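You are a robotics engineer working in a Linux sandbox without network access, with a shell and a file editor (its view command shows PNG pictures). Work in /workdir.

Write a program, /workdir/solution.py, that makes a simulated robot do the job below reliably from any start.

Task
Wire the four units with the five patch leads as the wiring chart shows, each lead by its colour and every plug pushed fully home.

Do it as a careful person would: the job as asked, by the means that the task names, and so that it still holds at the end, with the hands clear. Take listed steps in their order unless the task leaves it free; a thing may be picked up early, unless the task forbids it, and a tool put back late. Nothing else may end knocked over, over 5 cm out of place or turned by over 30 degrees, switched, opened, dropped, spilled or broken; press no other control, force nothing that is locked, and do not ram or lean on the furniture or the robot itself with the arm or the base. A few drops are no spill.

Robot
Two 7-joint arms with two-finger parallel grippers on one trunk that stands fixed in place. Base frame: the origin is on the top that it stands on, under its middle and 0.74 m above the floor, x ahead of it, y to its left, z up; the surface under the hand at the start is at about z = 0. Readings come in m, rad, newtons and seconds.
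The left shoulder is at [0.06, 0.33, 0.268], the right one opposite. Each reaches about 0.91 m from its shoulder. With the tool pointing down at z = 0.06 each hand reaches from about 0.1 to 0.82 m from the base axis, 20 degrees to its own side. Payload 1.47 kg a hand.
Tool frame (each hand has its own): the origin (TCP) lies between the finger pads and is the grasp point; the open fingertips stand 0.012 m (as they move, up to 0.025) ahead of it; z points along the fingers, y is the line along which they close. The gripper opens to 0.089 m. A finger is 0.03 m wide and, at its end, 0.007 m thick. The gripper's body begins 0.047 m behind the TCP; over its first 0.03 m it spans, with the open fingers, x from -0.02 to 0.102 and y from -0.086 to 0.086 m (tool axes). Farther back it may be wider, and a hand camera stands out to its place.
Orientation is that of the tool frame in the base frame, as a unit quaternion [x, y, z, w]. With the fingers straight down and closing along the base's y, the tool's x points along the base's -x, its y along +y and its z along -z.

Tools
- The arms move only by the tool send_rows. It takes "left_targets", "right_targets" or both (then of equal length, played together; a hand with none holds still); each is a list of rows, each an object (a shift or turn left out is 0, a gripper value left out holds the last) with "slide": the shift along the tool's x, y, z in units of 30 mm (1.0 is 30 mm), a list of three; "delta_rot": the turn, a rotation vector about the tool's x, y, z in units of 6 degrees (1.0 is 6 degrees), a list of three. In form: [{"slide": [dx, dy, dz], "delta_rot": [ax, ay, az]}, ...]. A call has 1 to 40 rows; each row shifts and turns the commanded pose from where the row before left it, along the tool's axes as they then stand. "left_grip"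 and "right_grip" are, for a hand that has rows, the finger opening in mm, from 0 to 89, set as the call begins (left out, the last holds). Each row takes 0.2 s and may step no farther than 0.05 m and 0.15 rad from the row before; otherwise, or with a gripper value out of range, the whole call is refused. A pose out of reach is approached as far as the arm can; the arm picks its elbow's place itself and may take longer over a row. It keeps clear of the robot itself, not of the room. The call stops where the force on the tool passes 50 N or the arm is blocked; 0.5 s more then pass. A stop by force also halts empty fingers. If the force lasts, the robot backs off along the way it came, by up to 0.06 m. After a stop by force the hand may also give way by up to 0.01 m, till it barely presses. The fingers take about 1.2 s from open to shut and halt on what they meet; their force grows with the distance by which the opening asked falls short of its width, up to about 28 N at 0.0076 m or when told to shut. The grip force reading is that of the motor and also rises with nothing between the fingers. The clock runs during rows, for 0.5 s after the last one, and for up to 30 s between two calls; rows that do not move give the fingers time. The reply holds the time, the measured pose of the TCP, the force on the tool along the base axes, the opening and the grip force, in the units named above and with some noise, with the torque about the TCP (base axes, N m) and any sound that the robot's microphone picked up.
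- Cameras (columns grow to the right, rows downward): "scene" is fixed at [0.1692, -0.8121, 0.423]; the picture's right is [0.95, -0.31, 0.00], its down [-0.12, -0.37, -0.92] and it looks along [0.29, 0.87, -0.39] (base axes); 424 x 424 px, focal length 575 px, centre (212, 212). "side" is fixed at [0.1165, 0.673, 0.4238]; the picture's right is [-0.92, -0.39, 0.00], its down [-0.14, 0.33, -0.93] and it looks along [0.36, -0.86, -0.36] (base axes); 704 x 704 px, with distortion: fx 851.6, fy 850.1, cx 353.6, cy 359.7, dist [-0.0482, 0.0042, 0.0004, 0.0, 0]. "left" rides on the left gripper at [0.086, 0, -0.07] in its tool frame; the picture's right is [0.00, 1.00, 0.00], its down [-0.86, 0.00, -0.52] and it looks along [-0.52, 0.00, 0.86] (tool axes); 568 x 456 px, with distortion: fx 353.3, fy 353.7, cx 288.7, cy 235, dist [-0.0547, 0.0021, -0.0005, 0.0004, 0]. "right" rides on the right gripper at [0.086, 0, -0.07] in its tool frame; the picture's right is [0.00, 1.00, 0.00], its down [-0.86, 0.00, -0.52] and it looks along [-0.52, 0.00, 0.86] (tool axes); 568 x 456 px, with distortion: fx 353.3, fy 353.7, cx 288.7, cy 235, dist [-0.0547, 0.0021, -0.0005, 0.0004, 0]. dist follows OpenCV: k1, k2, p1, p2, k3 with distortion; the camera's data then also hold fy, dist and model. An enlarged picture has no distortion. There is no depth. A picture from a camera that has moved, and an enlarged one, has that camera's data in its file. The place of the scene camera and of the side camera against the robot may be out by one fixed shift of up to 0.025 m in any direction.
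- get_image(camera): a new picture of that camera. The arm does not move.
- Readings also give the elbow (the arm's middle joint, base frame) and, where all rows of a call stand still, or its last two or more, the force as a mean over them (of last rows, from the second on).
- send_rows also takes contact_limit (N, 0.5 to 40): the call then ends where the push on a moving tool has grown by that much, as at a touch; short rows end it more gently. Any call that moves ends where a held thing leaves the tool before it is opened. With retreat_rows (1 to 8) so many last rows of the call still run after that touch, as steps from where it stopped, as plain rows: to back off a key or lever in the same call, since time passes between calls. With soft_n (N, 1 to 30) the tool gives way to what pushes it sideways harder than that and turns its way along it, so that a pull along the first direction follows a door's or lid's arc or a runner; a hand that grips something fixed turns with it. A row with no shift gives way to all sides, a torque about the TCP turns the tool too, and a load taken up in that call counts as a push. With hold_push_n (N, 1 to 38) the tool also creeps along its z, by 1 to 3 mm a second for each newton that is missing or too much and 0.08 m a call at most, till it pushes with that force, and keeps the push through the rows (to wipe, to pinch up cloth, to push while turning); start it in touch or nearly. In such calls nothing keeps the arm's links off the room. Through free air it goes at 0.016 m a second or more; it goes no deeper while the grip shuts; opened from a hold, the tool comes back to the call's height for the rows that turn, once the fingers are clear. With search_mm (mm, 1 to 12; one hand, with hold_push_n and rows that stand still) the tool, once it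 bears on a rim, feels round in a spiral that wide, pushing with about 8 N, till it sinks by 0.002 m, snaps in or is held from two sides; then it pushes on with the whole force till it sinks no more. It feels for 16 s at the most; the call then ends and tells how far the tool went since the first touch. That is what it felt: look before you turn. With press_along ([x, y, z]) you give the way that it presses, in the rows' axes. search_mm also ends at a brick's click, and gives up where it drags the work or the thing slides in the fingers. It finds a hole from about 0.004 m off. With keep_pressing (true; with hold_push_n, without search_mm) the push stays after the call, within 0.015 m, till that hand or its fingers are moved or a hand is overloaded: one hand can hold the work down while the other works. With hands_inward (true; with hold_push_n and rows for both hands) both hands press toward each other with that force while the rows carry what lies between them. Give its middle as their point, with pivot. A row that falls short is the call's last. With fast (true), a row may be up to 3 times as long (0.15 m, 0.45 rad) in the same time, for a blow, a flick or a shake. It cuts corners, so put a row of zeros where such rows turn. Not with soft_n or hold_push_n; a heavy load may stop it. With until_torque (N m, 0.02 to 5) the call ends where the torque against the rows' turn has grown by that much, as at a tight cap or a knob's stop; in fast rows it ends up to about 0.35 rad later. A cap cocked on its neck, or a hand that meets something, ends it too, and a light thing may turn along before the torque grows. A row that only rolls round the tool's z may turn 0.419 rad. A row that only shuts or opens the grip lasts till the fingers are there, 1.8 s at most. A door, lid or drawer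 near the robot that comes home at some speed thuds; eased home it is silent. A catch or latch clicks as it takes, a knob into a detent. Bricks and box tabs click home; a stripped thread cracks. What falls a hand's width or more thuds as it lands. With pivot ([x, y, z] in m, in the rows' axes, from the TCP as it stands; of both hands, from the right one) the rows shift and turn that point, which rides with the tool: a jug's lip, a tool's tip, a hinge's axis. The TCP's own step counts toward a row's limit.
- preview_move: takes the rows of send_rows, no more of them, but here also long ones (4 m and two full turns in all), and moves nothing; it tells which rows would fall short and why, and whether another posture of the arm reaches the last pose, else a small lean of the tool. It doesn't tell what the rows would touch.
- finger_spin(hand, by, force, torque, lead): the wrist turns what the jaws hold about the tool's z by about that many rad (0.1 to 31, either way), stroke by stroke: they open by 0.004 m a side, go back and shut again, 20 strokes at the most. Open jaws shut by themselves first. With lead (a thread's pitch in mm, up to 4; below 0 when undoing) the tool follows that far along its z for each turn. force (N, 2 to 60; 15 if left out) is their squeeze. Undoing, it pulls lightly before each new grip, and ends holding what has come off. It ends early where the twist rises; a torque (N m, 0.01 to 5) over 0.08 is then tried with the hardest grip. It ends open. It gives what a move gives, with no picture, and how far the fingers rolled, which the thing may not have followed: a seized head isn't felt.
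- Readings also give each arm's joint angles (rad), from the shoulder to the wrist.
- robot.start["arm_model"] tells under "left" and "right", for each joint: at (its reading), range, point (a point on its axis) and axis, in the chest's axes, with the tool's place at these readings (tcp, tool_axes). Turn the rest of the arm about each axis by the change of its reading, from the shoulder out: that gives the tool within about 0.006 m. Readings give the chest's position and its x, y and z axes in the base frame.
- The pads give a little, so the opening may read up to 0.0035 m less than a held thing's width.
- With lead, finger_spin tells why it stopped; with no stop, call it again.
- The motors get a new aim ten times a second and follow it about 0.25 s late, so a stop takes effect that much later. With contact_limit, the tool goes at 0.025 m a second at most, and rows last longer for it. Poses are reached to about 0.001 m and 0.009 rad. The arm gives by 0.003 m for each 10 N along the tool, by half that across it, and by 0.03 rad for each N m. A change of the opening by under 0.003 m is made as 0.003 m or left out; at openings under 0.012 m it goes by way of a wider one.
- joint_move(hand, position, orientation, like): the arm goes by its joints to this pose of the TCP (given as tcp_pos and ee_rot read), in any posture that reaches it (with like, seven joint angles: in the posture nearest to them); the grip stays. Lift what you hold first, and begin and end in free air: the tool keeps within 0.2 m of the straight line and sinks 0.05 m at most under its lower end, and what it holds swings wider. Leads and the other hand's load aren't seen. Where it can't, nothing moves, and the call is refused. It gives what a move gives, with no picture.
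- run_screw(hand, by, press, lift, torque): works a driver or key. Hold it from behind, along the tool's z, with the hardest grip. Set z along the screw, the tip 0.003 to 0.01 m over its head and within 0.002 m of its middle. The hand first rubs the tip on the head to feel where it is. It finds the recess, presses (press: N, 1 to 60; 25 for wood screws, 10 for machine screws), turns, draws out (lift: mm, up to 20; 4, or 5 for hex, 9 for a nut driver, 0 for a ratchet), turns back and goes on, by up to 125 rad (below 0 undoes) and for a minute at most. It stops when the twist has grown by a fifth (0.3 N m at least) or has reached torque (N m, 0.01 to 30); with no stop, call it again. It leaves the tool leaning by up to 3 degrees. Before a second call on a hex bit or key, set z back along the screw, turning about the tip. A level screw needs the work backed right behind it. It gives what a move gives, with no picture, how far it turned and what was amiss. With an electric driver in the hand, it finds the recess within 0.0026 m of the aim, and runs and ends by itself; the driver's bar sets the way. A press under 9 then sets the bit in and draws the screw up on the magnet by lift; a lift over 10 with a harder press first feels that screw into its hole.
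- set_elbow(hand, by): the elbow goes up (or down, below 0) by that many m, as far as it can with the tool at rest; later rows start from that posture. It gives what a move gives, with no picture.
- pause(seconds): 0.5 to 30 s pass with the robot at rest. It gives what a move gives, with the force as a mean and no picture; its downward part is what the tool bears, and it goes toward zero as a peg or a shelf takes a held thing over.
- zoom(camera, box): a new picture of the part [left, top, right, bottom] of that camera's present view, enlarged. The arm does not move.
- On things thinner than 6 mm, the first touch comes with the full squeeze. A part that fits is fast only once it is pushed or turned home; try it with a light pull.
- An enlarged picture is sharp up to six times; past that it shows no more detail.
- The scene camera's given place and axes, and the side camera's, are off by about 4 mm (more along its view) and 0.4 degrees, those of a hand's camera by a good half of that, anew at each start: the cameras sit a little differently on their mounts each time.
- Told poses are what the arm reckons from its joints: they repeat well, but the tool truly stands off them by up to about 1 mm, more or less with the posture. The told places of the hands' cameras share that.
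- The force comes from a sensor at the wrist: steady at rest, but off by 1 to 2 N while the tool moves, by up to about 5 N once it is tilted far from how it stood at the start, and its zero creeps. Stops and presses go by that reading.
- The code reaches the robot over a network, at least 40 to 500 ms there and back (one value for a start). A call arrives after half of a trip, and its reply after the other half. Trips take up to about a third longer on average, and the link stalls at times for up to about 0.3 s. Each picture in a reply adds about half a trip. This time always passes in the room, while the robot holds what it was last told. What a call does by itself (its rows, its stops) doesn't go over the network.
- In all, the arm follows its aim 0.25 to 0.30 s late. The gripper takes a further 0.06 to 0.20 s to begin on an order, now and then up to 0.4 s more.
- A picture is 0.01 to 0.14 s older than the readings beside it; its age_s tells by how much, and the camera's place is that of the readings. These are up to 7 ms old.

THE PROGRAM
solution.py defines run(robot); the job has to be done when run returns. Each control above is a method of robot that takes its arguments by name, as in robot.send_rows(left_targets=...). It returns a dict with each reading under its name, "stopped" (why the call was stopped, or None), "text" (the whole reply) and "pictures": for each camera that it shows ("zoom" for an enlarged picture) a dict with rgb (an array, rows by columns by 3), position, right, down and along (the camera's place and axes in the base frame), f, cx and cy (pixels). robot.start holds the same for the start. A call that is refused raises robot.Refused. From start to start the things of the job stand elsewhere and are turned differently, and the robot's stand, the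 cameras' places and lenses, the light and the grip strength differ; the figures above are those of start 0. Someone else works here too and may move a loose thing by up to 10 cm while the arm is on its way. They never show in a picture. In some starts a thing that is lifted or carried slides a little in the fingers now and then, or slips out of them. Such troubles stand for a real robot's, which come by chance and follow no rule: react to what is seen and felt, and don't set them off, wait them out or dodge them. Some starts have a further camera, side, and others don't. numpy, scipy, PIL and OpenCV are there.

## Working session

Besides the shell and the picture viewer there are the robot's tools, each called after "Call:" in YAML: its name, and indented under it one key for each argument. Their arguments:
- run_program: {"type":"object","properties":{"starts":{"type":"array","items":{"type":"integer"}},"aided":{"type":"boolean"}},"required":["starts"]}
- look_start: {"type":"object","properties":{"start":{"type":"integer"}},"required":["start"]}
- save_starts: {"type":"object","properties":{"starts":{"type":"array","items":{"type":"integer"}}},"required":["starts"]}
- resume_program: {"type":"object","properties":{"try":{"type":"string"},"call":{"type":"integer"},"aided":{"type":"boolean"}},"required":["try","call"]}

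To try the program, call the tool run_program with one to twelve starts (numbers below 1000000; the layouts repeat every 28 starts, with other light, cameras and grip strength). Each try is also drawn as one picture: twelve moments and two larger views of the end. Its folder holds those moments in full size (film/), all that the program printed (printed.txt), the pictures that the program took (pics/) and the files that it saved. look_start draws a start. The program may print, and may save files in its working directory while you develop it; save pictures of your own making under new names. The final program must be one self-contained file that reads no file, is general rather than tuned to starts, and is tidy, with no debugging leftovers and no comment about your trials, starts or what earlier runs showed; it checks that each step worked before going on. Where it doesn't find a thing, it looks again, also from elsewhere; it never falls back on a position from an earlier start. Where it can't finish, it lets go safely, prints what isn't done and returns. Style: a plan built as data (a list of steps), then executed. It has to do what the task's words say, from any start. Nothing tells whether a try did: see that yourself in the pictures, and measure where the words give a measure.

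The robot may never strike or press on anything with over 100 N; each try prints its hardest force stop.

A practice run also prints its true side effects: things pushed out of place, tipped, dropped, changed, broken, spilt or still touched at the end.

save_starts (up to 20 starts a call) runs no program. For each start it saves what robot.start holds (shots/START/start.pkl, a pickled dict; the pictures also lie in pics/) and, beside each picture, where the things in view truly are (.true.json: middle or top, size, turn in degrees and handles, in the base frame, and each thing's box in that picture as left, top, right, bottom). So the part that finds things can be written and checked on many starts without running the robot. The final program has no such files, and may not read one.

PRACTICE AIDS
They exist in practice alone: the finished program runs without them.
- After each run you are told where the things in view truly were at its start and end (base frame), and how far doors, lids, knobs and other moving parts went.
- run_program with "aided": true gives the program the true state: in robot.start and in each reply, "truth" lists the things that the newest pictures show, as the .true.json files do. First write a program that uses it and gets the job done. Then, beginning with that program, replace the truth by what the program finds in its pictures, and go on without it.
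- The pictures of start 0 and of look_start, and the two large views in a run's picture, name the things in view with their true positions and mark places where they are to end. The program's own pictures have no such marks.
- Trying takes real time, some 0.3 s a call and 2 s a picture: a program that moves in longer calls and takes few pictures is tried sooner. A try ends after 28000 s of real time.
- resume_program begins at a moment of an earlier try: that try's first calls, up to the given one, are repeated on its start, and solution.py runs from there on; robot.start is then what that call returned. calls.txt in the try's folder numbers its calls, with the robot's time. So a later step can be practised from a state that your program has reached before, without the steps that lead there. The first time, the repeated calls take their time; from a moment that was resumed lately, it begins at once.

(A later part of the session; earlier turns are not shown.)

View /workdir/tmp/a.png

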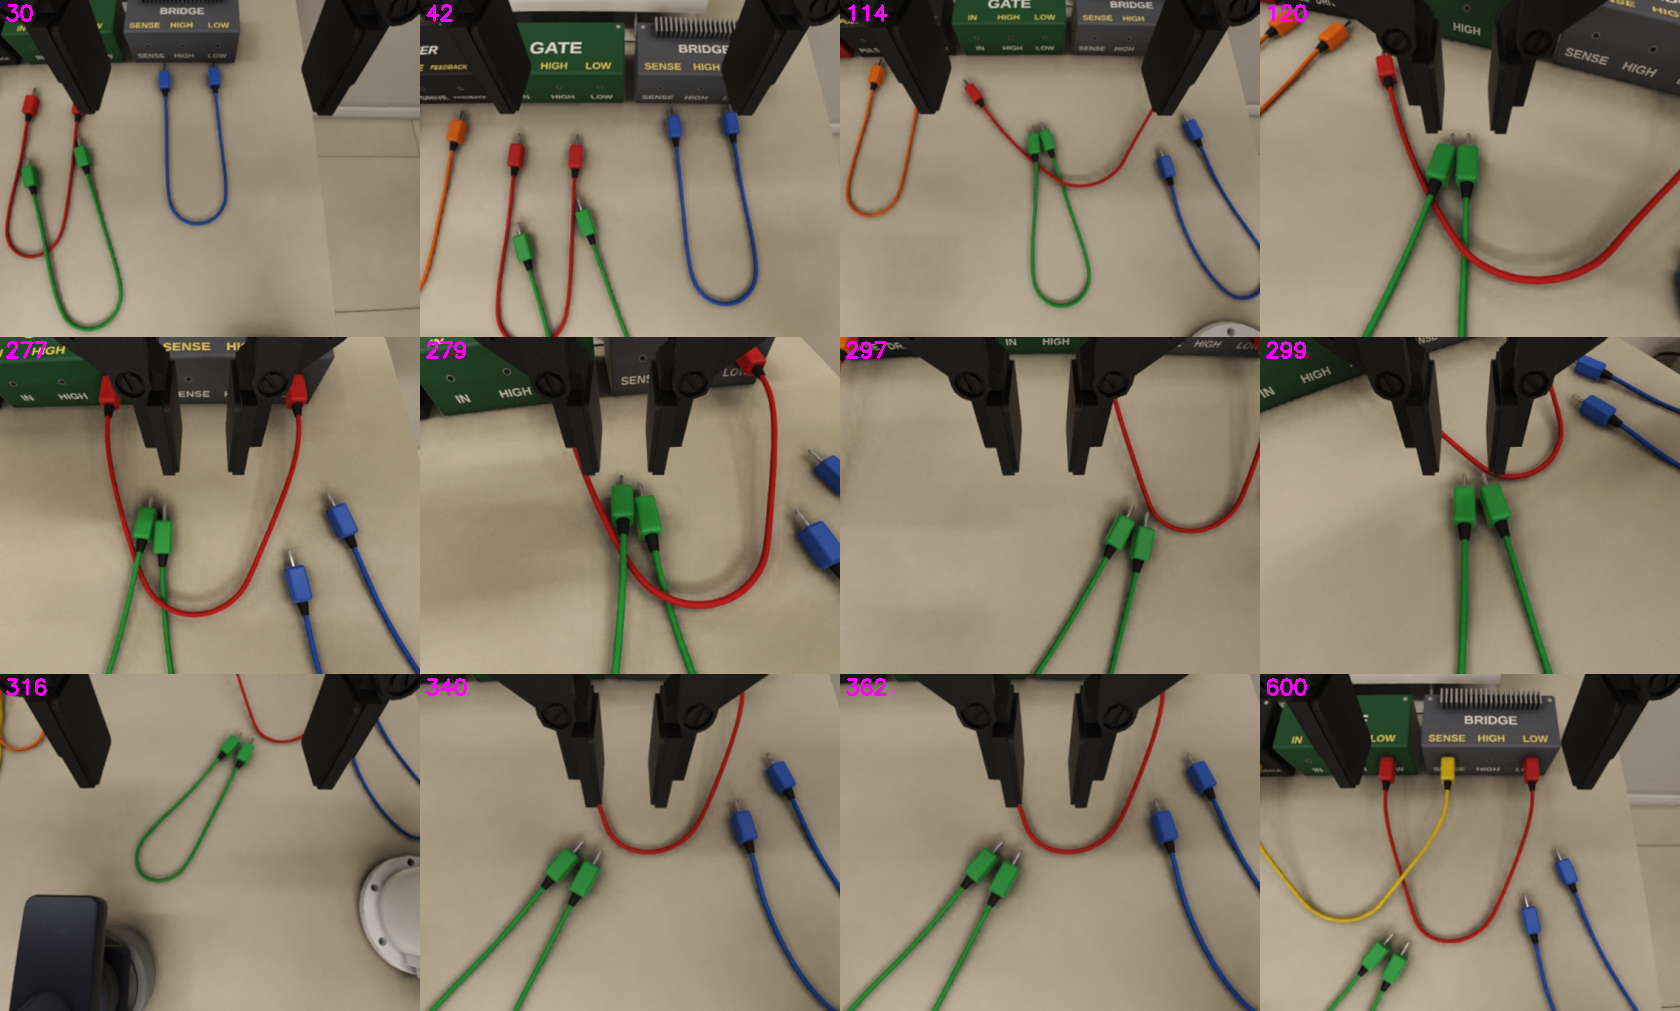

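```bash
cd /workdir && ls && ls runs | tail -40 && wc -l src/*.py && cat build.sh && cat src/40_job.py
```

```text
base.py
build.sh
pics
runs
shots
solution.py
src
start0
tmp
009_start0
010_start0
011_start0
012_start1
012_start12
012_start17
012_start3
013_start1
014_start1
014_start12
014_start17
014_start3
015_start14
015_start2
015_start23
015_start26
016_start26
017_start26
018_start10
018_start13
018_start15
018_start22
018_start24
018_start25
018_start26
018_start27
018_start6
018_start7
019_start10
019_start13
019_start15
019_start16
019_start19
019_start21
019_start24
019_start26
019_start4
019_start5
019_start7
019_start9
  292 src/10_vision.py
  338 src/20_find.py
  154 src/30_arms.py
  105 src/35_grasp.py
  642 src/40_job.py
   52 src/90_main.py
 1583 total
#!/bin/bash
# build.sh dev [extra.py] | final
cd /workdir
if [ "$1" = final ]; then cat src/*.py | grep -v '#DBG' > solution.py; else cat src/*.py $2 tmp/hook.py > solution.py; fi
python3 -c "import ast;ast.parse(open('solution.py').read())" && wc -l solution.py


# ---------------------------------------------------------------- the job

HOVER_HEIGHT = 0.085
CARRY_HEIGHT = 0.11
STAND_OFF = 9 * MM
CLEAR_HEIGHT = 0.22
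LOOP_MARGIN = 15 * MM
DRAW_LENGTH = 0.11

# Rounds of looks over the bench: the height, how far before the units, and how far to the left of their middle.
SURVEYS = ((0.22, (0.10, 0.25), (-0.22, 0.02, 0.26)),
           (0.20, (0.16,), (0.28, 0.10, -0.08, -0.26)),
           (0.14, (0.05, 0.24), (-0.30, -0.15, 0, 0.15, 0.30)))


@dataclass
class Step:
    """The name of one of Job's steps, and the hand, colour or socket that it is for."""
    action: str
    subject: object = None
    allowed: int = 3
    vital: bool = False
    tries: int = 0
    troubles: int = 0
    freeings: int = 0
    failed: Counter = field(default_factory=Counter)


def steps_for_plug(colour):
    return [Step("clear_place", colour, allowed=4), Step("plug_in", colour, allowed=10)]


class Job:
    """What is known of the bench, and the steps that work on it. A step returns the steps that it needs next.
    seated tells for each filled socket which hand saw its plug at home, and at what depth."""

    def __init__(self, robot):
        self.arms = Arms(robot)
        self.rack = None
        self.wiring = ()
        self.order = ()
        self.seated = {}
        self.loose = {colour: [] for colour in COLOURS}
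        self.views = []

    def sockets(self, colour):
        return [socket for socket, wanted in enumerate(self.wiring) if wanted == colour]

    def empty(self, colour):
        return [socket for socket in self.sockets(colour) if socket not in self.seated]

    def far_apart(self, colour, other):
        """Whether two leads, once plugged in, would be too short to stay hooked round each other."""
        ours, theirs = (self.rack.sockets[self.sockets(each), 1] for each in (colour, other))
        return max(ours.min() - theirs.max(), theirs.min() - ours.max()) > 0.4 * CORD_LENGTH

    def best_hand(self, *poses):
        """The hand that stands over all these poses most easily, or None; the working hand is favoured."""
        strains = {hand: max(strain(hand, pose.p, pose.yaw) for pose in poses) for hand in SIDE}
        able = [hand for hand in SIDE if strains[hand] <= 1]
        return min(able, key=lambda hand: strains[hand] - 0.12 * (hand == self.arms.hand), default=None)

    def nearest_hand(self, place):
        if abs(place[1]) > 0.12:
            return "left" if place[1] > 0 else "right"
        return self.best_hand(level_pose(place, 0)) or self.arms.hand

    # ------------------------------------------------------------ looking

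    def look(self, with_seated=False):
        """A view without the units and, unless asked for, without the seated plugs."""
        view = self.arms.look()
        view.hide(self.rack.solid())
        for socket in () if with_seated else self.seated:
            for shape in (BODY, BOOT):
                view.hide(self.rack.seat(socket).apply(shape * 1.2))
        return view

    def look_down(self, place, height=0.125, grip=OPENING, with_seated=False):
        """Look down on a place from as near to it as the arm and the chart allow."""
        shoulder = SHOULDER[self.arms.hand] * [1, 1, 0]
        way = np.array([min(place[0] + 0.03, self.rack.sockets[:, 0].min() + 0.02), place[1], 0]) - shoulder
        tcp = shoulder + unit(way) * np.clip(np.linalg.norm(way), REACH[0] + 0.02, REACH[1] - 0.045) + height * UP
        self.arms.fly(tool_pose(tcp, tilt=-15 * DEG), grip=grip)
        return self.look(with_seated)

    def look_closely(self, place):
        """Two views of a place, from its left and from its right."""
        asides = (0.06, -0.06) if self.arms.pose.p[1] > place[1] else (-0.06, 0.06)
        return [self.look_down(place + [0, aside, 0]) for aside in asides]

    def find_seated(self, socket):
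        """The plug that sits in this socket, home or not; or None."""
        seat = self.rack.seat(socket)
        for aside in (0, 0.06, -0.06):
            view = self.look_down(seat.p + [0, aside, 0], with_seated=True)
            fits = [fit_plug([view], self.wiring[socket], seat.nudged([-out, 0, 0, 0, 0, 0]), SEATED)
                    for out in (0, 5 * MM, 10 * MM)]
            plug, agreement = max(fits, key=lambda fit: fit[1] - 20 * apart(fit[0].p, seat.p))
            print('  socket', socket, ((seat.inverse() @ plug).p * 1000).round(1), [round(f[1], 2) for f in fits])  #DBG
            if agreement > 0.45:
                return plug
        return None

    def note_plugs(self, views):
        """Update the loose plugs from these views; those that lie outside them are kept."""
        self.views = views
        for colour, known in self.loose.items():
            if not self.empty(colour):
                known.clear()
                continue
            found = find_plugs(views, colour, self.rack)
            bare = [view.only(colour) for view in views]
            unseen = [plug for plug in known if share(bare, plug.apply(ON_BODY), COLOURS.index(colour), 1) > 0.6
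                      and all(apart(plug.p, other.p) > 0.012 for other in found)]
            self.loose[colour] = (found + unseen)[:len(self.empty(colour))]
        print('loose', ' '.join(c[0] + ''.join(f'({p.p[0] * 1000:.0f} {p.p[1] * 1000:.0f} {p.p[2] * 1000:.0f} {p.yaw / DEG:.0f})' for p in ps) for c, ps in self.loose.items() if ps))  #DBG

    def survey(self, colours, rounds):
        """Look over the whole bench, and again from elsewhere while plugs of these colours are missing."""
        middle = self.rack.sockets.mean(0)
        for height, backs, asides in rounds:
            views = []
            for aside, back in itertools.product(asides, backs):
                place = middle + [-back, aside, 0]
                self.arms.use(self.nearest_hand(place))
                views.append(self.look_down(place, height, 0.089))
            self.note_plugs(views)
            if all(len(self.loose[colour]) == len(self.empty(colour)) for colour in colours):
                return

    def scout(self, colour):
        """Look closely at the plug to move next, and at the other one if that then seems the better.
        Returns the plug and its socket, or None."""
        places, views, searched = [], [], False
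        while len(places) < 4:
            if len(self.loose[colour]) < len(self.empty(colour)) and not searched:
                self.survey([colour], SURVEYS[1:])
                places, views, searched = [], [], True
            if not self.loose[colour]:
                return None
            plug, socket = self.choose(colour)
            if any(apart(plug.p, place) < 0.045 for place in places):
                return plug, socket
            self.arms.use(self.best_hand(plug, self.rack.seat(socket)) or self.nearest_hand(plug.p))
            places.append(plug.p)
            views += self.look_closely(plug.p)
            self.note_plugs(views)
        return None

    # ------------------------------------------------------------ choosing

    def cover(self, colour, places):
        """How far these places lie inside the loop that this lead makes once it is plugged in."""
        path = cord_path(*map(self.rack.seat, self.sockets(colour)))
        inward = 0.03 * heading(self.rack.yaw)
        return within(np.vstack([path[0] + inward, path, path[-1] + inward]), places)

    def covered(self, colour, other):
        """The loose plugs of the one lead that the other's loop would come down on."""
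        return [plug for plug in self.loose[colour] if self.cover(other, [plug.p])[0] > -LOOP_MARGIN]

    def lead_order(self):
        """The order that takes the leads from the top down, and needs the least setting aside."""
        spots = self.rack.bench()
        free = {colour: self.cover(colour, spots) < -2 * LOOP_MARGIN for colour in COLOURS}
        pairs = list(itertools.permutations(COLOURS, 2))
        covered = {pair: self.covered(*pair) for pair in pairs}
        over = {pair: any(lies_over(view, *pair) for view in self.views) for pair in pairs}
        lanes = {colour: np.mean([plug.p[1] for plug in known] or [np.inf]) for colour, known in self.loose.items()}

        def cost(order):
            total = 0
            for first, later in itertools.combinations(order, 2):
                goal = self.rack.sockets[self.sockets(first), 1].mean()
                total += 2 * over[later, first] + 0.5 * (min(goal, lanes[first]) < lanes[later] < max(goal, lanes[first]))
            for index, colour in enumerate(order):
                for plug in {plug for other in order[:index] for plug in covered[colour, other]}:
                    moment = min(k for k in range(index) if plug in covered[colour, order[k]])
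                    total += 1 + 2 * any(over[other, colour] for other in order[moment:] if other != colour)
                    total += 8 * apart(spots[np.all([free[other] for other in order[:index]], axis=0)], plug.p).min()
            return total

        order = min(itertools.permutations(COLOURS), key=cost)
        print('order', ' '.join(order), f'{cost(order):.1f}', 'over', [a[0] + b[0] for a, b in pairs if over[a, b]])  #DBG
        return order

    def spot_costs(self, colour, spots, views):
        """What speaks against laying a plug of this colour on each of these spots."""
        around = grid(np.linspace(-0.03, 0.03, 16), np.linspace(-0.034, 0.034, 18), [0])
        taken = [label for label in range(PLAIN) if label != COLOURS.index(colour)]
        cost = 3 * share(views, spots[:, None] + around, taken, unseen=0.1)
        cost += [10 * (strain(self.arms.hand, spot) > 1) for spot in spots]
        for other in self.order[:self.order.index(colour)]:
            weight = 1 if self.empty(other) else 0.15
            cost += weight * np.clip(40 * (self.cover(other, spots) + 2 * LOOP_MARGIN), 0, 2)
        for other, known in self.loose.items():
            for plug in known:
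                cost += apart(spots, plug.p) < 0.045
                if other == colour:
                    leg = plug.apply(grid(np.arange(-0.14, 0, 0.01), [0], [0]))
                    cost += 0.3 * (apart(spots[:, None], leg).min(1) < 0.025) + (apart(spots, plug.p) > CORD_LENGTH)
        return cost

    def spot_aside(self, colour, plug, views):
        """Where to lay a plug that is in the way: near by, on its own side of the lead's other plug,
        and so that its cord keeps off the leads that go first and their loops."""
        spots = self.rack.bench()
        spots = spots[apart(spots, plug.p) < 0.25]
        cost = self.spot_costs(colour, spots, views) + 2 * apart(spots, plug.p)
        for other in self.loose[colour]:
            cost += 0.5 * ((spots - other.p)[:, 1] * np.sign(plug.p[1] - other.p[1]) < 0.01)
        bend = plug.apply([-CORD_LENGTH / 2, 0, 0])
        cords = spots[:, None] + np.linspace(0, 0.8, 60)[:, None] * (bend - spots)[:, None]
        for other in self.order[:self.order.index(colour)]:
            if self.empty(other):
                cost += 0.3 * (share(views, cords, COLOURS.index(other)) > 0)
                cost += [0.2 * (self.cover(other, cord[::10]).max() > -5 * MM) for cord in cords]
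        print('  aside', (spots[cost.argmin()] * 1000).round(), f'{cost.min():.2f}')  #DBG
        return spots[cost.argmin()]

    def too_far(self, colour, plug, socket):
        """Whether taking this plug to that socket would drag the lead's other plug along."""
        return any(apart(other.p, self.rack.seat(socket).p) > CORD_LENGTH + 0.015
                   for other in self.loose[colour] if other is not plug)

    def choose(self, colour):
        """The plug to move next and its socket. It must not cross the other plug, or the cord would twist."""
        plugs, sockets = sorted(self.loose[colour], key=lambda plug: -plug.p[1]), self.empty(colour)
        if len(plugs) == 1:
            return plugs[0], max(sockets, key=lambda socket: apart(self.rack.sockets[socket], plugs[0].p))
        margins = (self.rack.sockets[sockets[0], 1] - plugs[1].p[1], plugs[0].p[1] - self.rack.sockets[sockets[1], 1])
        plug, socket, _ = max(zip(plugs, sockets, margins), key=lambda move: (
            move[2] > 0.03 and not self.too_far(colour, *move[:2]), move[2]))
        return plug, socket

    def ensnared(self, colour):
        """Whether a loose plug lies in the loop of a seated lead that it must not be hooked round."""
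        return any(enclosed(self.views, plug.p, other) for plug in self.loose[colour] for other in COLOURS
                   if not self.empty(other) and self.far_apart(colour, other))

    def best_grasp(self, colour, plug, failed, limit):
        """The grasp with the least hazard, shunning manners that have failed; None if that is over the limit."""
        plugs = [(name, each) for name, known in self.loose.items() for each in known]
        cords, labels = cords_near(self.views, plug.level(), plugs)
        own = (labels == COLOURS.index(colour)) & (abs(cords[:, 1]) < BODY_HALF[1])
        units = self.rack.solid(200)
        solids = ([each.apply(PLUG_MARKS) for _, each in plugs if apart(each.p, plug.p) > 8 * MM],
                  [self.rack.seat(socket).apply(SEATED_MARKS) for socket in self.seated] + [units[units[:, 2] > 0]])
        loose, fixed = (plug.level().inverse().apply(np.vstack([np.empty((0, 3)), *points])) for points in solids)
        fixed = fixed[apart(fixed, 0) < 0.1]
        costs = {grasp: hazard(grasp, cords[~own], loose, fixed) + 0.7 * failed[grasp.manner] for grasp in all_grasps()}
        best = min(costs, key=costs.get)
        print('  grasp', [round(x * 1000, 1) for x in (best.setback, best.opening, best.tip)], 'entry', [round(x * 1000) for x in map(float, best.entry)], 'sweep' * best.sweep, f'{costs[best]:.2f} plain {costs[Grasp()]:.2f}')  #DBG
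        return best if costs[best] < limit else None

    def beneath(self, plug, sockets):
        """Those of these sockets whose plug, once seated, keeps the fingers from this loose one."""
< truncated lines 323-434 >
...socket, held):
        """Pull the held plug straight back from its socket, and lay it down."""
        arms, inward = self.arms, heading(self.rack.yaw)
        arms.slide(-max(0, (arms.pose.p - self.before_socket(socket, held).p) @ inward + 5 * MM) * inward)
        if arms.width > 2 * MM:
            self.lay_down(colour, held, self.rack.seat(socket).p - 0.11 * inward)

    def aim(self, colour, socket, held):
        """From one look at the held plug and its socket: the plug's pose in the tool frame, and its seat."""
        view = self.arms.look_between_fingers()
        held = view.tool.inverse() @ measure_held(view, colour, view.tool @ held, self.arms.width > NARROW)
        ring, score = best_ring(view, self.rack.sockets[socket], 5 * MM)
        seat = self.rack.seat(socket)
        print('aim', (held.p * 1000).round(1), 'pitch', round(held.R[2, 0] / DEG, 1), 'ring', ((ring - self.rack.sockets[socket]) * 1000).round(1), round(score, 2))  #DBG
        if score > 0.08:
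            seat = seat.shifted(ring - self.rack.sockets[socket])
        return held, seat

    def ease(self, wanted):
        """Give way, or lean, till the force on the hand is about the one wanted."""
        for _ in range(4):
            load = self.arms.force - wanted
            if np.linalg.norm(load) < 3:
                return
            self.arms.slide(load * 0.3 * MM, rest=1)

    def push_home(self, colour, home, zero):
        """Push the held plug, whose pin is in the hole, till it snaps in and its body meets the unit.
        home is where the tool should then stand, and zero the force that it felt in free air."""
        arms = self.arms
        inward = heading(self.rack.yaw)
        snaps = arms.heard["snap"]
        for push in (21, 26, 31):
            gap = (home.p - arms.pose.p) @ inward
            if arms.heard["snap"] == snaps and gap > -MM:
                arms.slide((gap + push * 0.6 * MM) * inward, stride=1.5 * MM,
                           contact_limit=max(2.0, push + (arms.force - zero) @ inward))
                print('  pushed', push, 'left', round((home.p - arms.pose.p) @ inward * 1000, 1), (arms.force - zero).round(1), arms.reply.get('heard'), (arms.reply['stopped'] or '')[:18])  #DBG
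        for lean in (11, 1):
            self.ease(zero - lean * inward)
            print('  leant', lean, 'left', round((home.p - arms.pose.p) @ inward * 1000, 1), (arms.force - zero).round(1), arms.reply.get('heard'))  #DBG
        if arms.heard["snap"] == snaps and (home.p - arms.pose.p) @ inward > 2.5 * MM:
            raise Trouble(f"the {colour} plug does not go home")

    def insert(self, colour, socket, held):
        """Bring the held plug's pin into the socket and push it home."""
        arms = self.arms
        held, seat = self.aim(colour, socket, held)
        home = seat @ held.inverse()
        fronts = home.apply(grid([-FINGER_HALF], [0], (SHUT_TIP, -5 * MM)))
        if abs(home.tilt) > 12 * DEG or self.rack.depth(fronts).max() > -0.5 * MM:
            raise Trouble(f"the {colour} plug has shifted too far in the fingers")
        inward = seat.R[:, 0]
        self.carry(home.shifted(-(PIN_LENGTH + 4 * MM) * inward))
        zero = arms.force
        arms.move(home.shifted(-(PIN_LENGTH - 5.5 * MM) * inward), stride=1.5 * MM, contact_limit=7)
        depth = PIN_LENGTH - (home.p - arms.pose.p) @ inward
        print('  entered', round(depth * 1000, 1), ((arms.pose.p - home.p) * 1000).round(1), (arms.force - zero).round(1), (arms.reply['stopped'] or '')[:18])  #DBG
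        if depth < 3 * MM:
            arms.follow([], rest=3, hold_push_n=12, search_mm=5, press_along=(arms.pose.R.T @ inward).tolist())
            depth = PIN_LENGTH - (home.p - arms.pose.p) @ inward
            print('  searched', round(depth * 1000, 1), ((arms.pose.p - home.p) * 1000).round(1), (arms.force - zero).round(1), arms.reply['stopped'], arms.reply.get('heard'))  #DBG
            self.ease(zero)
        if depth < 3 * MM:
            raise Trouble(f"the {colour} plug's pin does not find the hole")
        self.push_home(colour, home, zero)

    def leave_seated(self, socket):
        """Let go of a plug that is home, see that it stays, and note how deep it seems from there."""
        self.seated[socket] = self.arms.hand, np.inf
        self.arms.grip(OPENING)
        plug = self.find_seated(socket)
        if plug is None:
            del self.seated[socket]
            raise Trouble(f"the {self.wiring[socket]} plug has not stayed in its socket")
        self.seated[socket] = self.arms.hand, self.rack.depth(plug.p)

    def give_way(self):
        """Slacken a cord that pulls at the hand."""
        pull = self.arms.force * [1, 1, 0]
        if np.linalg.norm(pull) > 1.3:
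            print('  give way', pull.round(1))  #DBG
            self.arms.slide(0.035 * unit(pull), stride=5 * MM, contact_limit=8)

    def let_go(self):
        """Set down whatever the working hand still holds, and lift the hand gently, clear of any cord."""
        arms = self.arms
        if arms.hand is None:
            return
        if arms.reading("finger_force") > 10 and arms.width > 2 * MM:
            self.give_way()
            arms.move(arms.pose.at_height(SHUT_TIP + LOW_TIP), stride=5 * MM, contact_limit=3)
            arms.grip(WIDE)
        for _ in range(5):
            self.give_way()
            if arms.pose.p[2] > CLEAR_HEIGHT - MM or not arms.move(arms.pose.at_height(CLEAR_HEIGHT), contact_limit=3):
                return

    # ------------------------------------------------------------ the steps

    def calibrate(self, step):
        self.arms.calibrate(step.subject)

    def find_units(self, step):
        views = []
        for x, shift in ((0.35, 0.0), (0.30, 0.05), (0.38, -0.05)):
            for hand, ys in (("left", (0.19, 0.07)), ("right", (-0.30, -0.19, -0.07))):
                self.arms.use(hand)
                for y in ys:
                    self.arms.fly(tool_pose([x, y + shift, 0.13], tilt=22 * DEG), grip=0.089)
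                    views.append(self.arms.look())
            self.rack = find_rack(views, 2 * len(COLOURS)) or find_rack(views[-5:], 2 * len(COLOURS))
            if self.rack:
                print('mounts', {h: ((m - CAMERA_MOUNT) * 1000).round(1) for h, m in self.arms.mounts.items()})  #DBG
                print('rack', (self.rack.sockets[[0, -1], 0] * 1000).round(1), (self.rack.sockets[:, 1] * 1000).round(1))  #DBG
                return
        raise Trouble("the row of sockets is not found")

    def read_chart(self, step):
        middle = self.rack.sockets.mean(0)
        for hand, back, aside, tilt in (("right", 0.08, 0, 50), ("right", 0.13, -0.03, 55), ("left", 0.11, 0.05, 55)):
            self.arms.use(hand)
            self.arms.fly(tool_pose([middle[0] - back, middle[1] + aside, 0.25], tilt=tilt * DEG), grip=0.089)
            self.wiring = chart_colours(self.arms.look())
            if self.wiring:
                return
        raise Trouble("the chart cannot be read")

    def find_leads(self, step):
        """Find the loose plugs, and plan a step for each."""
        self.survey(COLOURS, SURVEYS)
        self.order = self.lead_order()
        return [step for colour in self.order for _ in self.sockets(colour) for step in steps_for_plug(colour)]

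    def clear_place(self, step):
        """Look where this lead's loop will lie, and have other leads' plugs there set aside."""
        colour = step.subject
        if not self.empty(colour) or not any(self.empty(other) for other in COLOURS if other != colour):
            return []
        middle = self.rack.sockets[self.sockets(colour)].mean(0) - 0.12 * heading(self.rack.yaw)
        self.arms.use(self.nearest_hand(middle))
        self.note_plugs([self.look_down(middle + [0, aside, 0], 0.19, 0.089) for aside in (0.05, -0.05)])
        later = [other for other in self.order[self.order.index(colour) + 1:] if self.covered(other, colour)]
        return [Step("set_aside", (later[0], colour), allowed=2), step] if later else []

    def set_aside(self, step):
        """Move a plug of the one lead from where the other's loop will lie."""
        colour, other = step.subject
        for plug in self.covered(colour, other)[:1]:
            self.arms.use(self.best_hand(plug) or self.nearest_hand(plug.p))
            self.note_plugs([self.look_down(plug.p - [0.08, 0, 0], 0.22, 0.089), *self.look_closely(plug.p)])
            for plug in sorted(self.covered(colour, other), key=lambda each: apart(each.p, plug.p))[:1]:
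                pose = self.hover(colour, plug)
                grasp = self.best_grasp(colour, pose, step.failed, 1.5)
                if grasp is None:
                    raise Trouble(f"the {colour} plug cannot be taken to set it aside")
                step.failed[grasp.manner] += 1
                held = self.take(colour, pose, grasp)
                self.loose[colour].remove(plug)
                self.carry(*self.lift())
                self.lay_down(colour, held, self.spot_aside(colour, plug, self.views))

    def plug_in(self, step):
        """Get one more plug of this colour home, or at least to a better place."""
        colour, arms = step.subject, self.arms
        if not self.empty(colour):
            return []
        move = self.scout(colour)
        if move is None or (step.freeings < 2 and self.ensnared(colour)):
            return self.ways_to_free(step)
        plug, socket = move
        seat = self.rack.seat(socket)
        hand = self.best_hand(plug, seat) or self.best_hand(plug)
        if hand is None or self.rack.depth(plug.p) > 0.02 or step.troubles >= 3:
            return self.ways_to_free(step, plug)
        arms.use(hand)
        pose = self.hover(colour, plug)
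        grasp = self.best_grasp(colour, pose, step.failed, 1.5 + 0.5 * step.freeings)
        if grasp is None:
            return self.ways_to_free(step, plug)
        step.failed[grasp.manner] += 1
        held = self.take(colour, pose, grasp)
        resting_place = self.resting_place(colour, plug, socket, grasp)
        self.loose[colour].remove(plug)
        if resting_place is not None:
            self.carry(*self.lift())
            self.lay_down(colour, held, resting_place)
            step.failed.clear()
            return [step]
        ready = self.before_socket(socket, held)
        self.carry(*self.lift(), ready.at_height(CARRY_HEIGHT), ready)
        step.failed.clear()
        try:
            self.insert(colour, socket, held)
        except Trouble:
            self.withdraw(colour, socket, held)
            raise
        self.leave_seated(socket)
        return []

    def draw_back(self, step):
        """Hook the shut fingers into the rearmost bend of a lead, and draw the lead out toward the free middle."""
        colour, arms = step.subject, self.arms
        near = np.mean([plug.p for plug in self.loose[colour]] or self.rack.sockets[self.sockets(colour)], axis=0)
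        arms.use(self.nearest_hand(near))
        view = self.look_down(near - [0.17, 0, 0], 0.2, 0.089)
        bend = rearmost_bend(view, colour, near)
        if bend is None:
            raise Trouble(f"the {colour} cord is not seen")
        spots = bend + grid(np.arange(22, 51, 4), np.arange(-12, 13, 4), [0]) * MM
        blade = grid(np.arange(-17, 18, 2), np.arange(-9, 10, 2), [0]) * MM
        spot = spots[np.argmin(share([view], spots[:, None] + blade, range(PLAIN), 1) + 0.3 * apart(spots, bend))]
        back = np.clip(spot[0] - 0.12, 0, DRAW_LENGTH)
        inward = np.sign(self.rack.sockets[self.sockets(colour), 1].mean() - spot[1])
        shift = np.array([-back, inward * max(np.sqrt(DRAW_LENGTH ** 2 - back ** 2), abs(spot[1]) - 0.15), 0])
        hand = self.best_hand(level_pose(spot, 0), level_pose(spot + shift, 0))
        print('draw', colour, (bend * 1000).round(), (spot * 1000).round(), (shift * 1000).round(), hand)  #DBG
        if hand is None:
            raise Trouble(f"the bend of the {colour} cord is out of reach")
        track = spot + np.linspace(0, 0.6, 40)[:, None] * shift
        fixed = [COLOURS.index(self.wiring[socket]) for socket in self.seated if self.wiring[socket] != colour]
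        if share([view], track, fixed) > 0:
            raise Trouble(f"a seated lead lies in the way of the {colour} one")
        arms.use(hand)
        goal = tool_pose(spot)
        arms.fly(goal.at_height(SHUT_TIP + 0.03), grip=0)
        arms.move(goal.at_height(SHUT_TIP + 6 * MM), stride=5 * MM, contact_limit=4)
        arms.move(goal.at_height(SHUT_TIP - 4 * MM), stride=1.5 * MM, contact_limit=3)
        print('  touch', (arms.pose.p * 1000).round(1), arms.force)  #DBG
        if arms.pose.p[2] > SHUT_TIP + 2 * MM:
            raise Trouble(f"the fingers meet something in the bend of the {colour} cord")
        arms.slide(1.2 * MM * UP)
        start = arms.pose
        arms.move(start.shifted(shift), stride=0.01, contact_limit=4)
        print('  drawn', ((arms.pose.p - start.p) * 1000).round(1), arms.force)  #DBG
        drawn = arms.pose.p - start.p
        arms.move(arms.pose.shifted(-8 * MM * unit(shift) + 3 * MM * UP), arms.pose.at_height(0.06), contact_limit=6)
        self.loose[colour] = [plug.shifted(0.8 * drawn) for plug in self.loose[colour]]

    def unplug(self, step):
        """Pull a seated plug out and lay it down; the check will have it plugged in again."""
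        socket = step.subject
        if socket in self.seated:
            held, _ = self.take_seated(socket, self.rack.seat(socket))
            del self.seated[socket]
            self.withdraw(self.wiring[socket], socket, held)

    def press_home(self, step):
        """Push a plug that has crept out of its socket home again."""
        socket, plug = step.subject
        _, zero = self.take_seated(socket, plug)
        try:
            self.push_home(self.wiring[socket], self.arms.pose.shifted(self.rack.seat(socket).p - plug.p), zero)
        finally:
            self.arms.grip(OPENING)
        self.leave_seated(socket)

    def check(self, step):
        """See that each plug is as deep as when it went home; plan what is amiss, and then another check."""
        sockets = range(len(self.wiring)) if step.subject is None else step.subject
        notes = [(socket, *self.seated.get(socket, (self.nearest_hand(self.rack.sockets[socket]), np.inf)))
                 for socket in sockets]
        steps = []
        for socket, hand, depth in sorted(notes, key=lambda note: note[1] != self.arms.hand):
            self.arms.use(hand)
            plug = self.find_seated(socket)
            print('  check', socket, hand, plug and round((self.rack.depth(plug.p) - depth) * 1000, 2))  #DBG
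            if plug is None or self.rack.depth(plug.p) < depth - MM:
                self.seated.pop(socket, None)
                steps += [Step("press_home", (socket, plug))] if plug else steps_for_plug(self.wiring[socket])
        return steps + [step] if steps and step.tries < step.allowed else []
```

```bash
cd /workdir && cat src/30_arms.py src/35_grasp.py src/90_main.py
```

```text
# ---------------------------------------------------------------- the arms

SHOULDER = {hand: np.array([0.06, 0.33 * side, 0.268]) for hand, side in SIDE.items()}
PARK = {hand: tool_pose([0.27, 0.38 * side, 0.25]) for hand, side in SIDE.items()}
POSTURE = [-1.8, 1.45, 2.3, 2.6, -0.85, 1.8, -2.15]
ROLL_LIMIT = 2.97
REACH = (0.22, 0.665)
SAFE_HEIGHT = 0.11


def strain(hand, place, yaw=0.0):
    """How hard it is for this hand to stand over that place with that yaw; over 1, it cannot."""
    way = place - SHOULDER[hand]
    inward = -SIDE[hand] * (wrap(yaw) - np.arctan2(way[1], way[0]))
    radius = np.hypot(way[0], way[1])
    crowded = any(apart(place, PARK[other].p) < 0.15 for other in SIDE if other != hand)
    if inward > 32 * DEG or radius < REACH[0] or crowded:
        return np.inf
    return max(radius / REACH[1], 0.99 * (inward > -8 * DEG))


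def between(hand, start, goal, stride):
    """Evenly spaced tool poses from start to goal, turning the way round that this hand's wrist allows."""
    first, last = (np.r_[pose.p, wrap(pose.yaw - SIDE[hand] * 70 * DEG) + SIDE[hand] * 70 * DEG, pose.tilt]
                   for pose in (start, goal))
    count = np.ceil(max(np.linalg.norm((last - first)[:3]) / stride, np.linalg.norm((last - first)[3:]) / 0.11, 1))
    return [tool_pose(each[:3], *each[3:]) for each in np.linspace(first, last, int(count) + 1)[1:]]


class Arms:
    """The two arms with their cameras. One works at a time; the other waits at its side."""

    def __init__(self, robot):
        self.robot = robot
        self.reply = robot.start
        self.hand = None
        self.mounts = {}
        self.whites = {}
        self.heard = Counter()

    def call(self, control, **arguments):
        try:
            reply = getattr(self.robot, control)(**arguments)
        except self.robot.Refused as refusal:
            raise Trouble(f"{control} was refused: {refusal}") from refusal
        self.heard.update(sound for sound in ("snap", "pop") if sound in (reply.get("heard") or ""))
        return reply

    def reading(self, name):
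        return np.array(self.reply[f"{self.hand}_{name}"], float)

    @property
    def pose(self):
        return Pose(self.reading("tcp_pos"), Rotation.from_quat(self.reading("ee_rot")).as_matrix())

    @property
    def force(self):
        return self.reading("ft_force")

    @property
    def width(self):
        return float(self.reading("width"))

    def follow(self, poses, rest=0, grip=None, **options):
        """Send the rows that lead through these poses, then rest. Returns why they stopped, if they did."""
        steps = [before.inverse() @ after for before, after in zip([self.pose] + poses, poses)]
        rows = [{"slide": (step.p / (30 * MM)).tolist(),
                 "delta_rot": (Rotation.from_matrix(step.R).as_rotvec() / (6 * DEG)).tolist()} for step in steps]
        rows += [{}] * rest
        if grip is not None:
            options[f"{self.hand}_grip"] = grip / MM
        for first in range(0, len(rows), 40):
            self.reply = self.call("send_rows", **{f"{self.hand}_targets": rows[first:first + 40]}, **options)
            if self.reply["stopped"]:
                break
        return self.reply["stopped"]

    def move(self, *way, stride=0.04, **options):
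        poses = [self.pose]
        for goal in way:
            poses += between(self.hand, poses[-1], goal, stride)
        return self.follow(poses[1:], **options)

    def slide(self, shift, stride=2 * MM, **options):
        count = max(1, int(np.ceil(np.linalg.norm(shift) / stride)))
        return self.follow([self.pose.shifted(shift * (k + 1) / count) for k in range(count)], **options)

    def grip(self, opening):
        self.follow([], rest=1, grip=opening)
        return self.width

    def fly(self, goal, grip=None):
        """Go to this pose through the free air above the work; if the arm falls short, again from its side."""
        for afresh in (False, True):
            self.use(self.hand, afresh)
            ends = [pose.at_height(SAFE_HEIGHT) for pose in (self.pose, goal) if pose.p[2] < SAFE_HEIGHT - MM]
            stopped = self.move(*ends, goal, rest=2, grip=grip)
            if not stopped and self.miss(goal) > 3 * MM:
                stopped = self.move(goal, rest=2)
            if stopped:
                break
            if self.miss(goal) < 6 * MM:
                return
        raise Trouble(f"the {self.hand} hand did not get to {goal.p.round(2)}: {stopped or 'it fell short'}")

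    def miss(self, goal):
        error = self.pose.inverse() @ goal
        return np.linalg.norm(error.p) + 0.1 * Rotation.from_matrix(error.R).magnitude()

    def park(self):
        """Take the working hand to its side, in the posture from which it reaches the whole row."""
        if self.hand is None:
            return
        goal = PARK[self.hand]
        self.move(self.pose.at_height(max(self.pose.p[2], SAFE_HEIGHT)), goal)
        if self.miss(goal) > 0.01 or abs(self.reading("joint angles") - POSTURE).max() > 0.8:
            self.reply = self.call("joint_move", hand=self.hand, position=goal.p.tolist(),
                                   orientation=Rotation.from_matrix(goal.R).as_quat().tolist(), like=POSTURE)
        self.hand = None

    def use(self, hand, afresh=False):
        """Make this the working hand. One whose joints have run up to their limits starts afresh from its side."""
        if afresh or hand != self.hand or abs(self.reading("joint angles")[::2]).max() > ROLL_LIMIT:
            self.park()
            self.hand = hand

    def picture(self):
        return self.call("get_image", camera=self.hand)["pictures"][self.hand]

    def calibrate(self, hand):
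        """Find where this hand's camera sits, from pictures of the open fingers before different backgrounds."""
        self.use(hand)
        self.use(hand, afresh=True)
        if self.width < 0.085:
            self.follow([], rest=8, grip=0.089)
        pictures = []
        for shift in ([0, 0, 0], [-0.04, -0.12, 0], [0.05, -0.2, -0.05], [0, -0.06, -0.08]):
            self.fly(PARK[hand].shifted(np.array(shift) * [1, SIDE[hand], 1]))
            pictures.append(self.picture())
            if len(pictures) > 1 and (mount := find_mount(pictures, self.width)) is not None:
                self.mounts[hand] = mount
                return
        raise Trouble(f"the {hand} camera does not show the fingers clearly")

    def look(self):
        view = View(self.picture(), self.pose.p, self.mounts[self.hand])
        self.whites[self.hand] = view.white
        view.hide_fingers(self.width)
        return view

    def look_between_fingers(self):
        picture = self.call("zoom", camera=self.hand, box=[189, 230, 389, 430])["pictures"]["zoom"]
        return View(picture, self.pose.p, self.mounts[self.hand], self.whites[self.hand])


# ---------------------------------------------------------------- grasps

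OPENING = 22 * MM
NARROW = 17.5 * MM
WIDE = 50 * MM
LOW_TIP = 1.5 * MM
HIGH_TIP = 5 * MM
SWEEP_TIP = 15.5 * MM
TOOL_ON_PLUG = turn("y", np.pi)

# The fingers from above: half their length, how far they reach beyond the opening, and from what height up.
FOOTPRINT = np.array([[15, 7, 0], [10, 14, 9], [14, 26, 46]]) * MM
PLUG_MARKS = np.vstack([grid(np.linspace(-13, 13, 7), (-7, 0, 7), [6]), grid((-16, -20, -23), (-3.5, 3.5), [3]),
                        grid((17, 22, 27), (-1.7, 1.7), [2])]) * MM
SEATED_MARKS = np.vstack([PLUG_MARKS, grid((-27, -31, -35, -39), (-2, 2), [0]) * MM])


@dataclass(frozen=True)
class Grasp:
    """How the fingers come to a plug: they go down at the entry, measured from their place on the plug,
    and then go level. To sweep cords off the plug they do so shut, just above it; else open and low."""
    setback: float = 6 * MM
    opening: float = OPENING
    tip: float = LOW_TIP
    entry: tuple = (0, 0)
    sweep: bool = False

    @property
    def stations(self):
        """Where the fingertips stand in the plug's frame, and the opening: at the entry, in place, and down."""
        opening, tip = (0, SWEEP_TIP) if self.sweep else (self.opening, self.tip)
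        place = np.array([-self.setback, 0, -BODY_HALF[2]])
        return ((place + [*self.entry, tip], opening), (place + tip * UP, opening),
                (place + self.tip * UP, self.opening))

    @property
    def whole(self):
        """Whether the plug can be pushed home in this grasp."""
        return 4 * MM <= self.setback <= 14 * MM

    @property
    def manner(self):
        return self.sweep, *np.sign(self.entry)


def all_grasps():
    slides = [((along * MM, 0), False) for along in (0, 34)]
    sweeps = [(tuple(entry), True) for entry in grid((0, -26, 24), (0, -12, 12, -22, 22)) * MM]
    return [Grasp(setback * MM, opening, tip, *approach) for setback, opening, tip, approach in
            itertools.product((6, 10, 4, 14, 22, -10, -20), (OPENING, NARROW), (LOW_TIP, HIGH_TIP), slides + sweeps)]


def tool_at(plug, tips):
    """The tool's pose with its fingertips at this point of a plug's frame, leaning as the plug does."""
    tilt = np.clip(np.arcsin(plug.R[2, 0]), -15 * DEG, 15 * DEG)
    tool = tool_pose(plug.p, plug.yaw, tilt)
    place = tool.apply(TOOL_ON_PLUG @ tips)
    place[2] = max(place[2], LOW_TIP + FINGER_HALF * np.sin(abs(tilt)))
    return Pose(place - SHUT_TIP * tool.R[:, 2], tool.R)


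def room(points, tips, opening):
    """The level room that each point has from fingers that have come down to there; below 0, they meet."""
    along, aside, above = (points - tips).T
    gaps = [np.where(above > height, np.maximum(abs(along) - length, abs(aside) - opening / 2 - reach), np.inf)
            for length, reach, height in FOOTPRINT]
    return np.min(gaps, axis=0)


def hazard(grasp, cords, loose, fixed):
    """What speaks against a grasp, among these points of cords, of loose plugs and of what cannot give way."""
    entry, place, down = grasp.stations
    way = (entry, ((entry[0] + place[0]) / 2, entry[1]), down)
    if any((room(fixed, *station) < 1.5 * MM).any() for station in way):
        return np.inf
    total = (0.3 * grasp.sweep + 0.4 * (not grasp.sweep and any(grasp.entry)) + 3 * np.hypot(*grasp.entry)
             + 0.04 * (grasp.opening < OPENING) + 0.03 * (grasp.tip > LOW_TIP)
             + 8 * abs(grasp.setback - Grasp.setback) + 0.8 * (not grasp.whole))
    descents = [(cords, *entry)] + [(cords[cords[:, 2] < place[0][2]], *down)] * grasp.sweep
    for points, tips, opening in descents:
        met = room(points, tips, opening) < MM
        caught = met & (abs(points[:, 1] - tips[1]) < max(opening, NARROW) / 2 + MM)
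        total += 1.5 * min(caught.sum() / 12, 1) + 0.4 * min(met.sum() / 24, 1)
        total += 3 * (room(loose, tips, opening) < MM).any()
    return total + 0.2 * (room(loose, *down) < 2.5 * MM).any()


def cord_path(start, end):
    """About where a lead's cord lies between two plugs: a curve of the cord's length that leaves both straight."""
    t = np.linspace(0, 1, 40)[:, None]
    a, b = (plug.apply([BOOT_END, 0, 0]) for plug in (start, end))
    for pull in np.arange(0.02, 0.26, 0.01):
        path = ((1 - t) ** 3 * a + 3 * t * (1 - t) ** 2 * (a - pull * start.R[:, 0])
                + 3 * t ** 2 * (1 - t) * (b - pull * end.R[:, 0]) + t ** 3 * b)
        if np.linalg.norm(np.diff(path, axis=0), axis=1).sum() > CORD_LENGTH:
            break
    return np.vstack([start.p, path, end.p])


def within(loop, places):
    """How far these places lie inside a closed path, seen from above; below 0, they lie outside."""
    outline = (loop[:, :2] / MM).astype(np.float32)
    return np.array([cv2.pointPolygonTest(outline, (x / MM, y / MM), True) for x, y, _ in places]) * MM


# ---------------------------------------------------------------- the plan

MOST_STEPS = 100


def make_plan():
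    return [Step("calibrate", "right", vital=True),
            Step("calibrate", "left", vital=True),
            Step("find_units", vital=True),
            Step("read_chart", vital=True),
            Step("find_leads", vital=True),
            Step("check", allowed=4)]


def execute(job, plan):
    """Work through the steps. One that fails is tried again; only a vital one that keeps failing ends the job.
    Where a plug is heard to come out, the seated ones are checked at once."""
    steps = deque(plan)
    done = 0
    while steps and done < MOST_STEPS:
        step = steps.popleft()
        if step.tries == step.allowed:
            if step.vital:
                return
            continue
        step.tries += 1
        done += 1
        print('==', step.action, step.subject if isinstance(step.subject, str) or step.action == 'set_aside' else '', step.tries, job.arms.reply['time_s'])  #DBG
        try:
            steps.extendleft(reversed(getattr(job, step.action)(step) or []))
            step.troubles = 0
        except Trouble as trouble:
            step.troubles += 1
            print(f"{step.action}: {trouble}")
            job.let_go()
            steps.appendleft(step)
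        if job.arms.heard.pop("pop", 0):
            steps.appendleft(Step("check", list(job.seated)))


def run(robot):
    job = Job(robot)
    execute(job, make_plan())
    job.let_go()
    job.arms.park()
    if not job.wiring:
        print("Not done: no lead is plugged in.")
    for socket, colour in enumerate(job.wiring):
        if socket not in job.seated:
            print(f"Not done: the {colour} plug in socket {socket + 1} from the left.")
```

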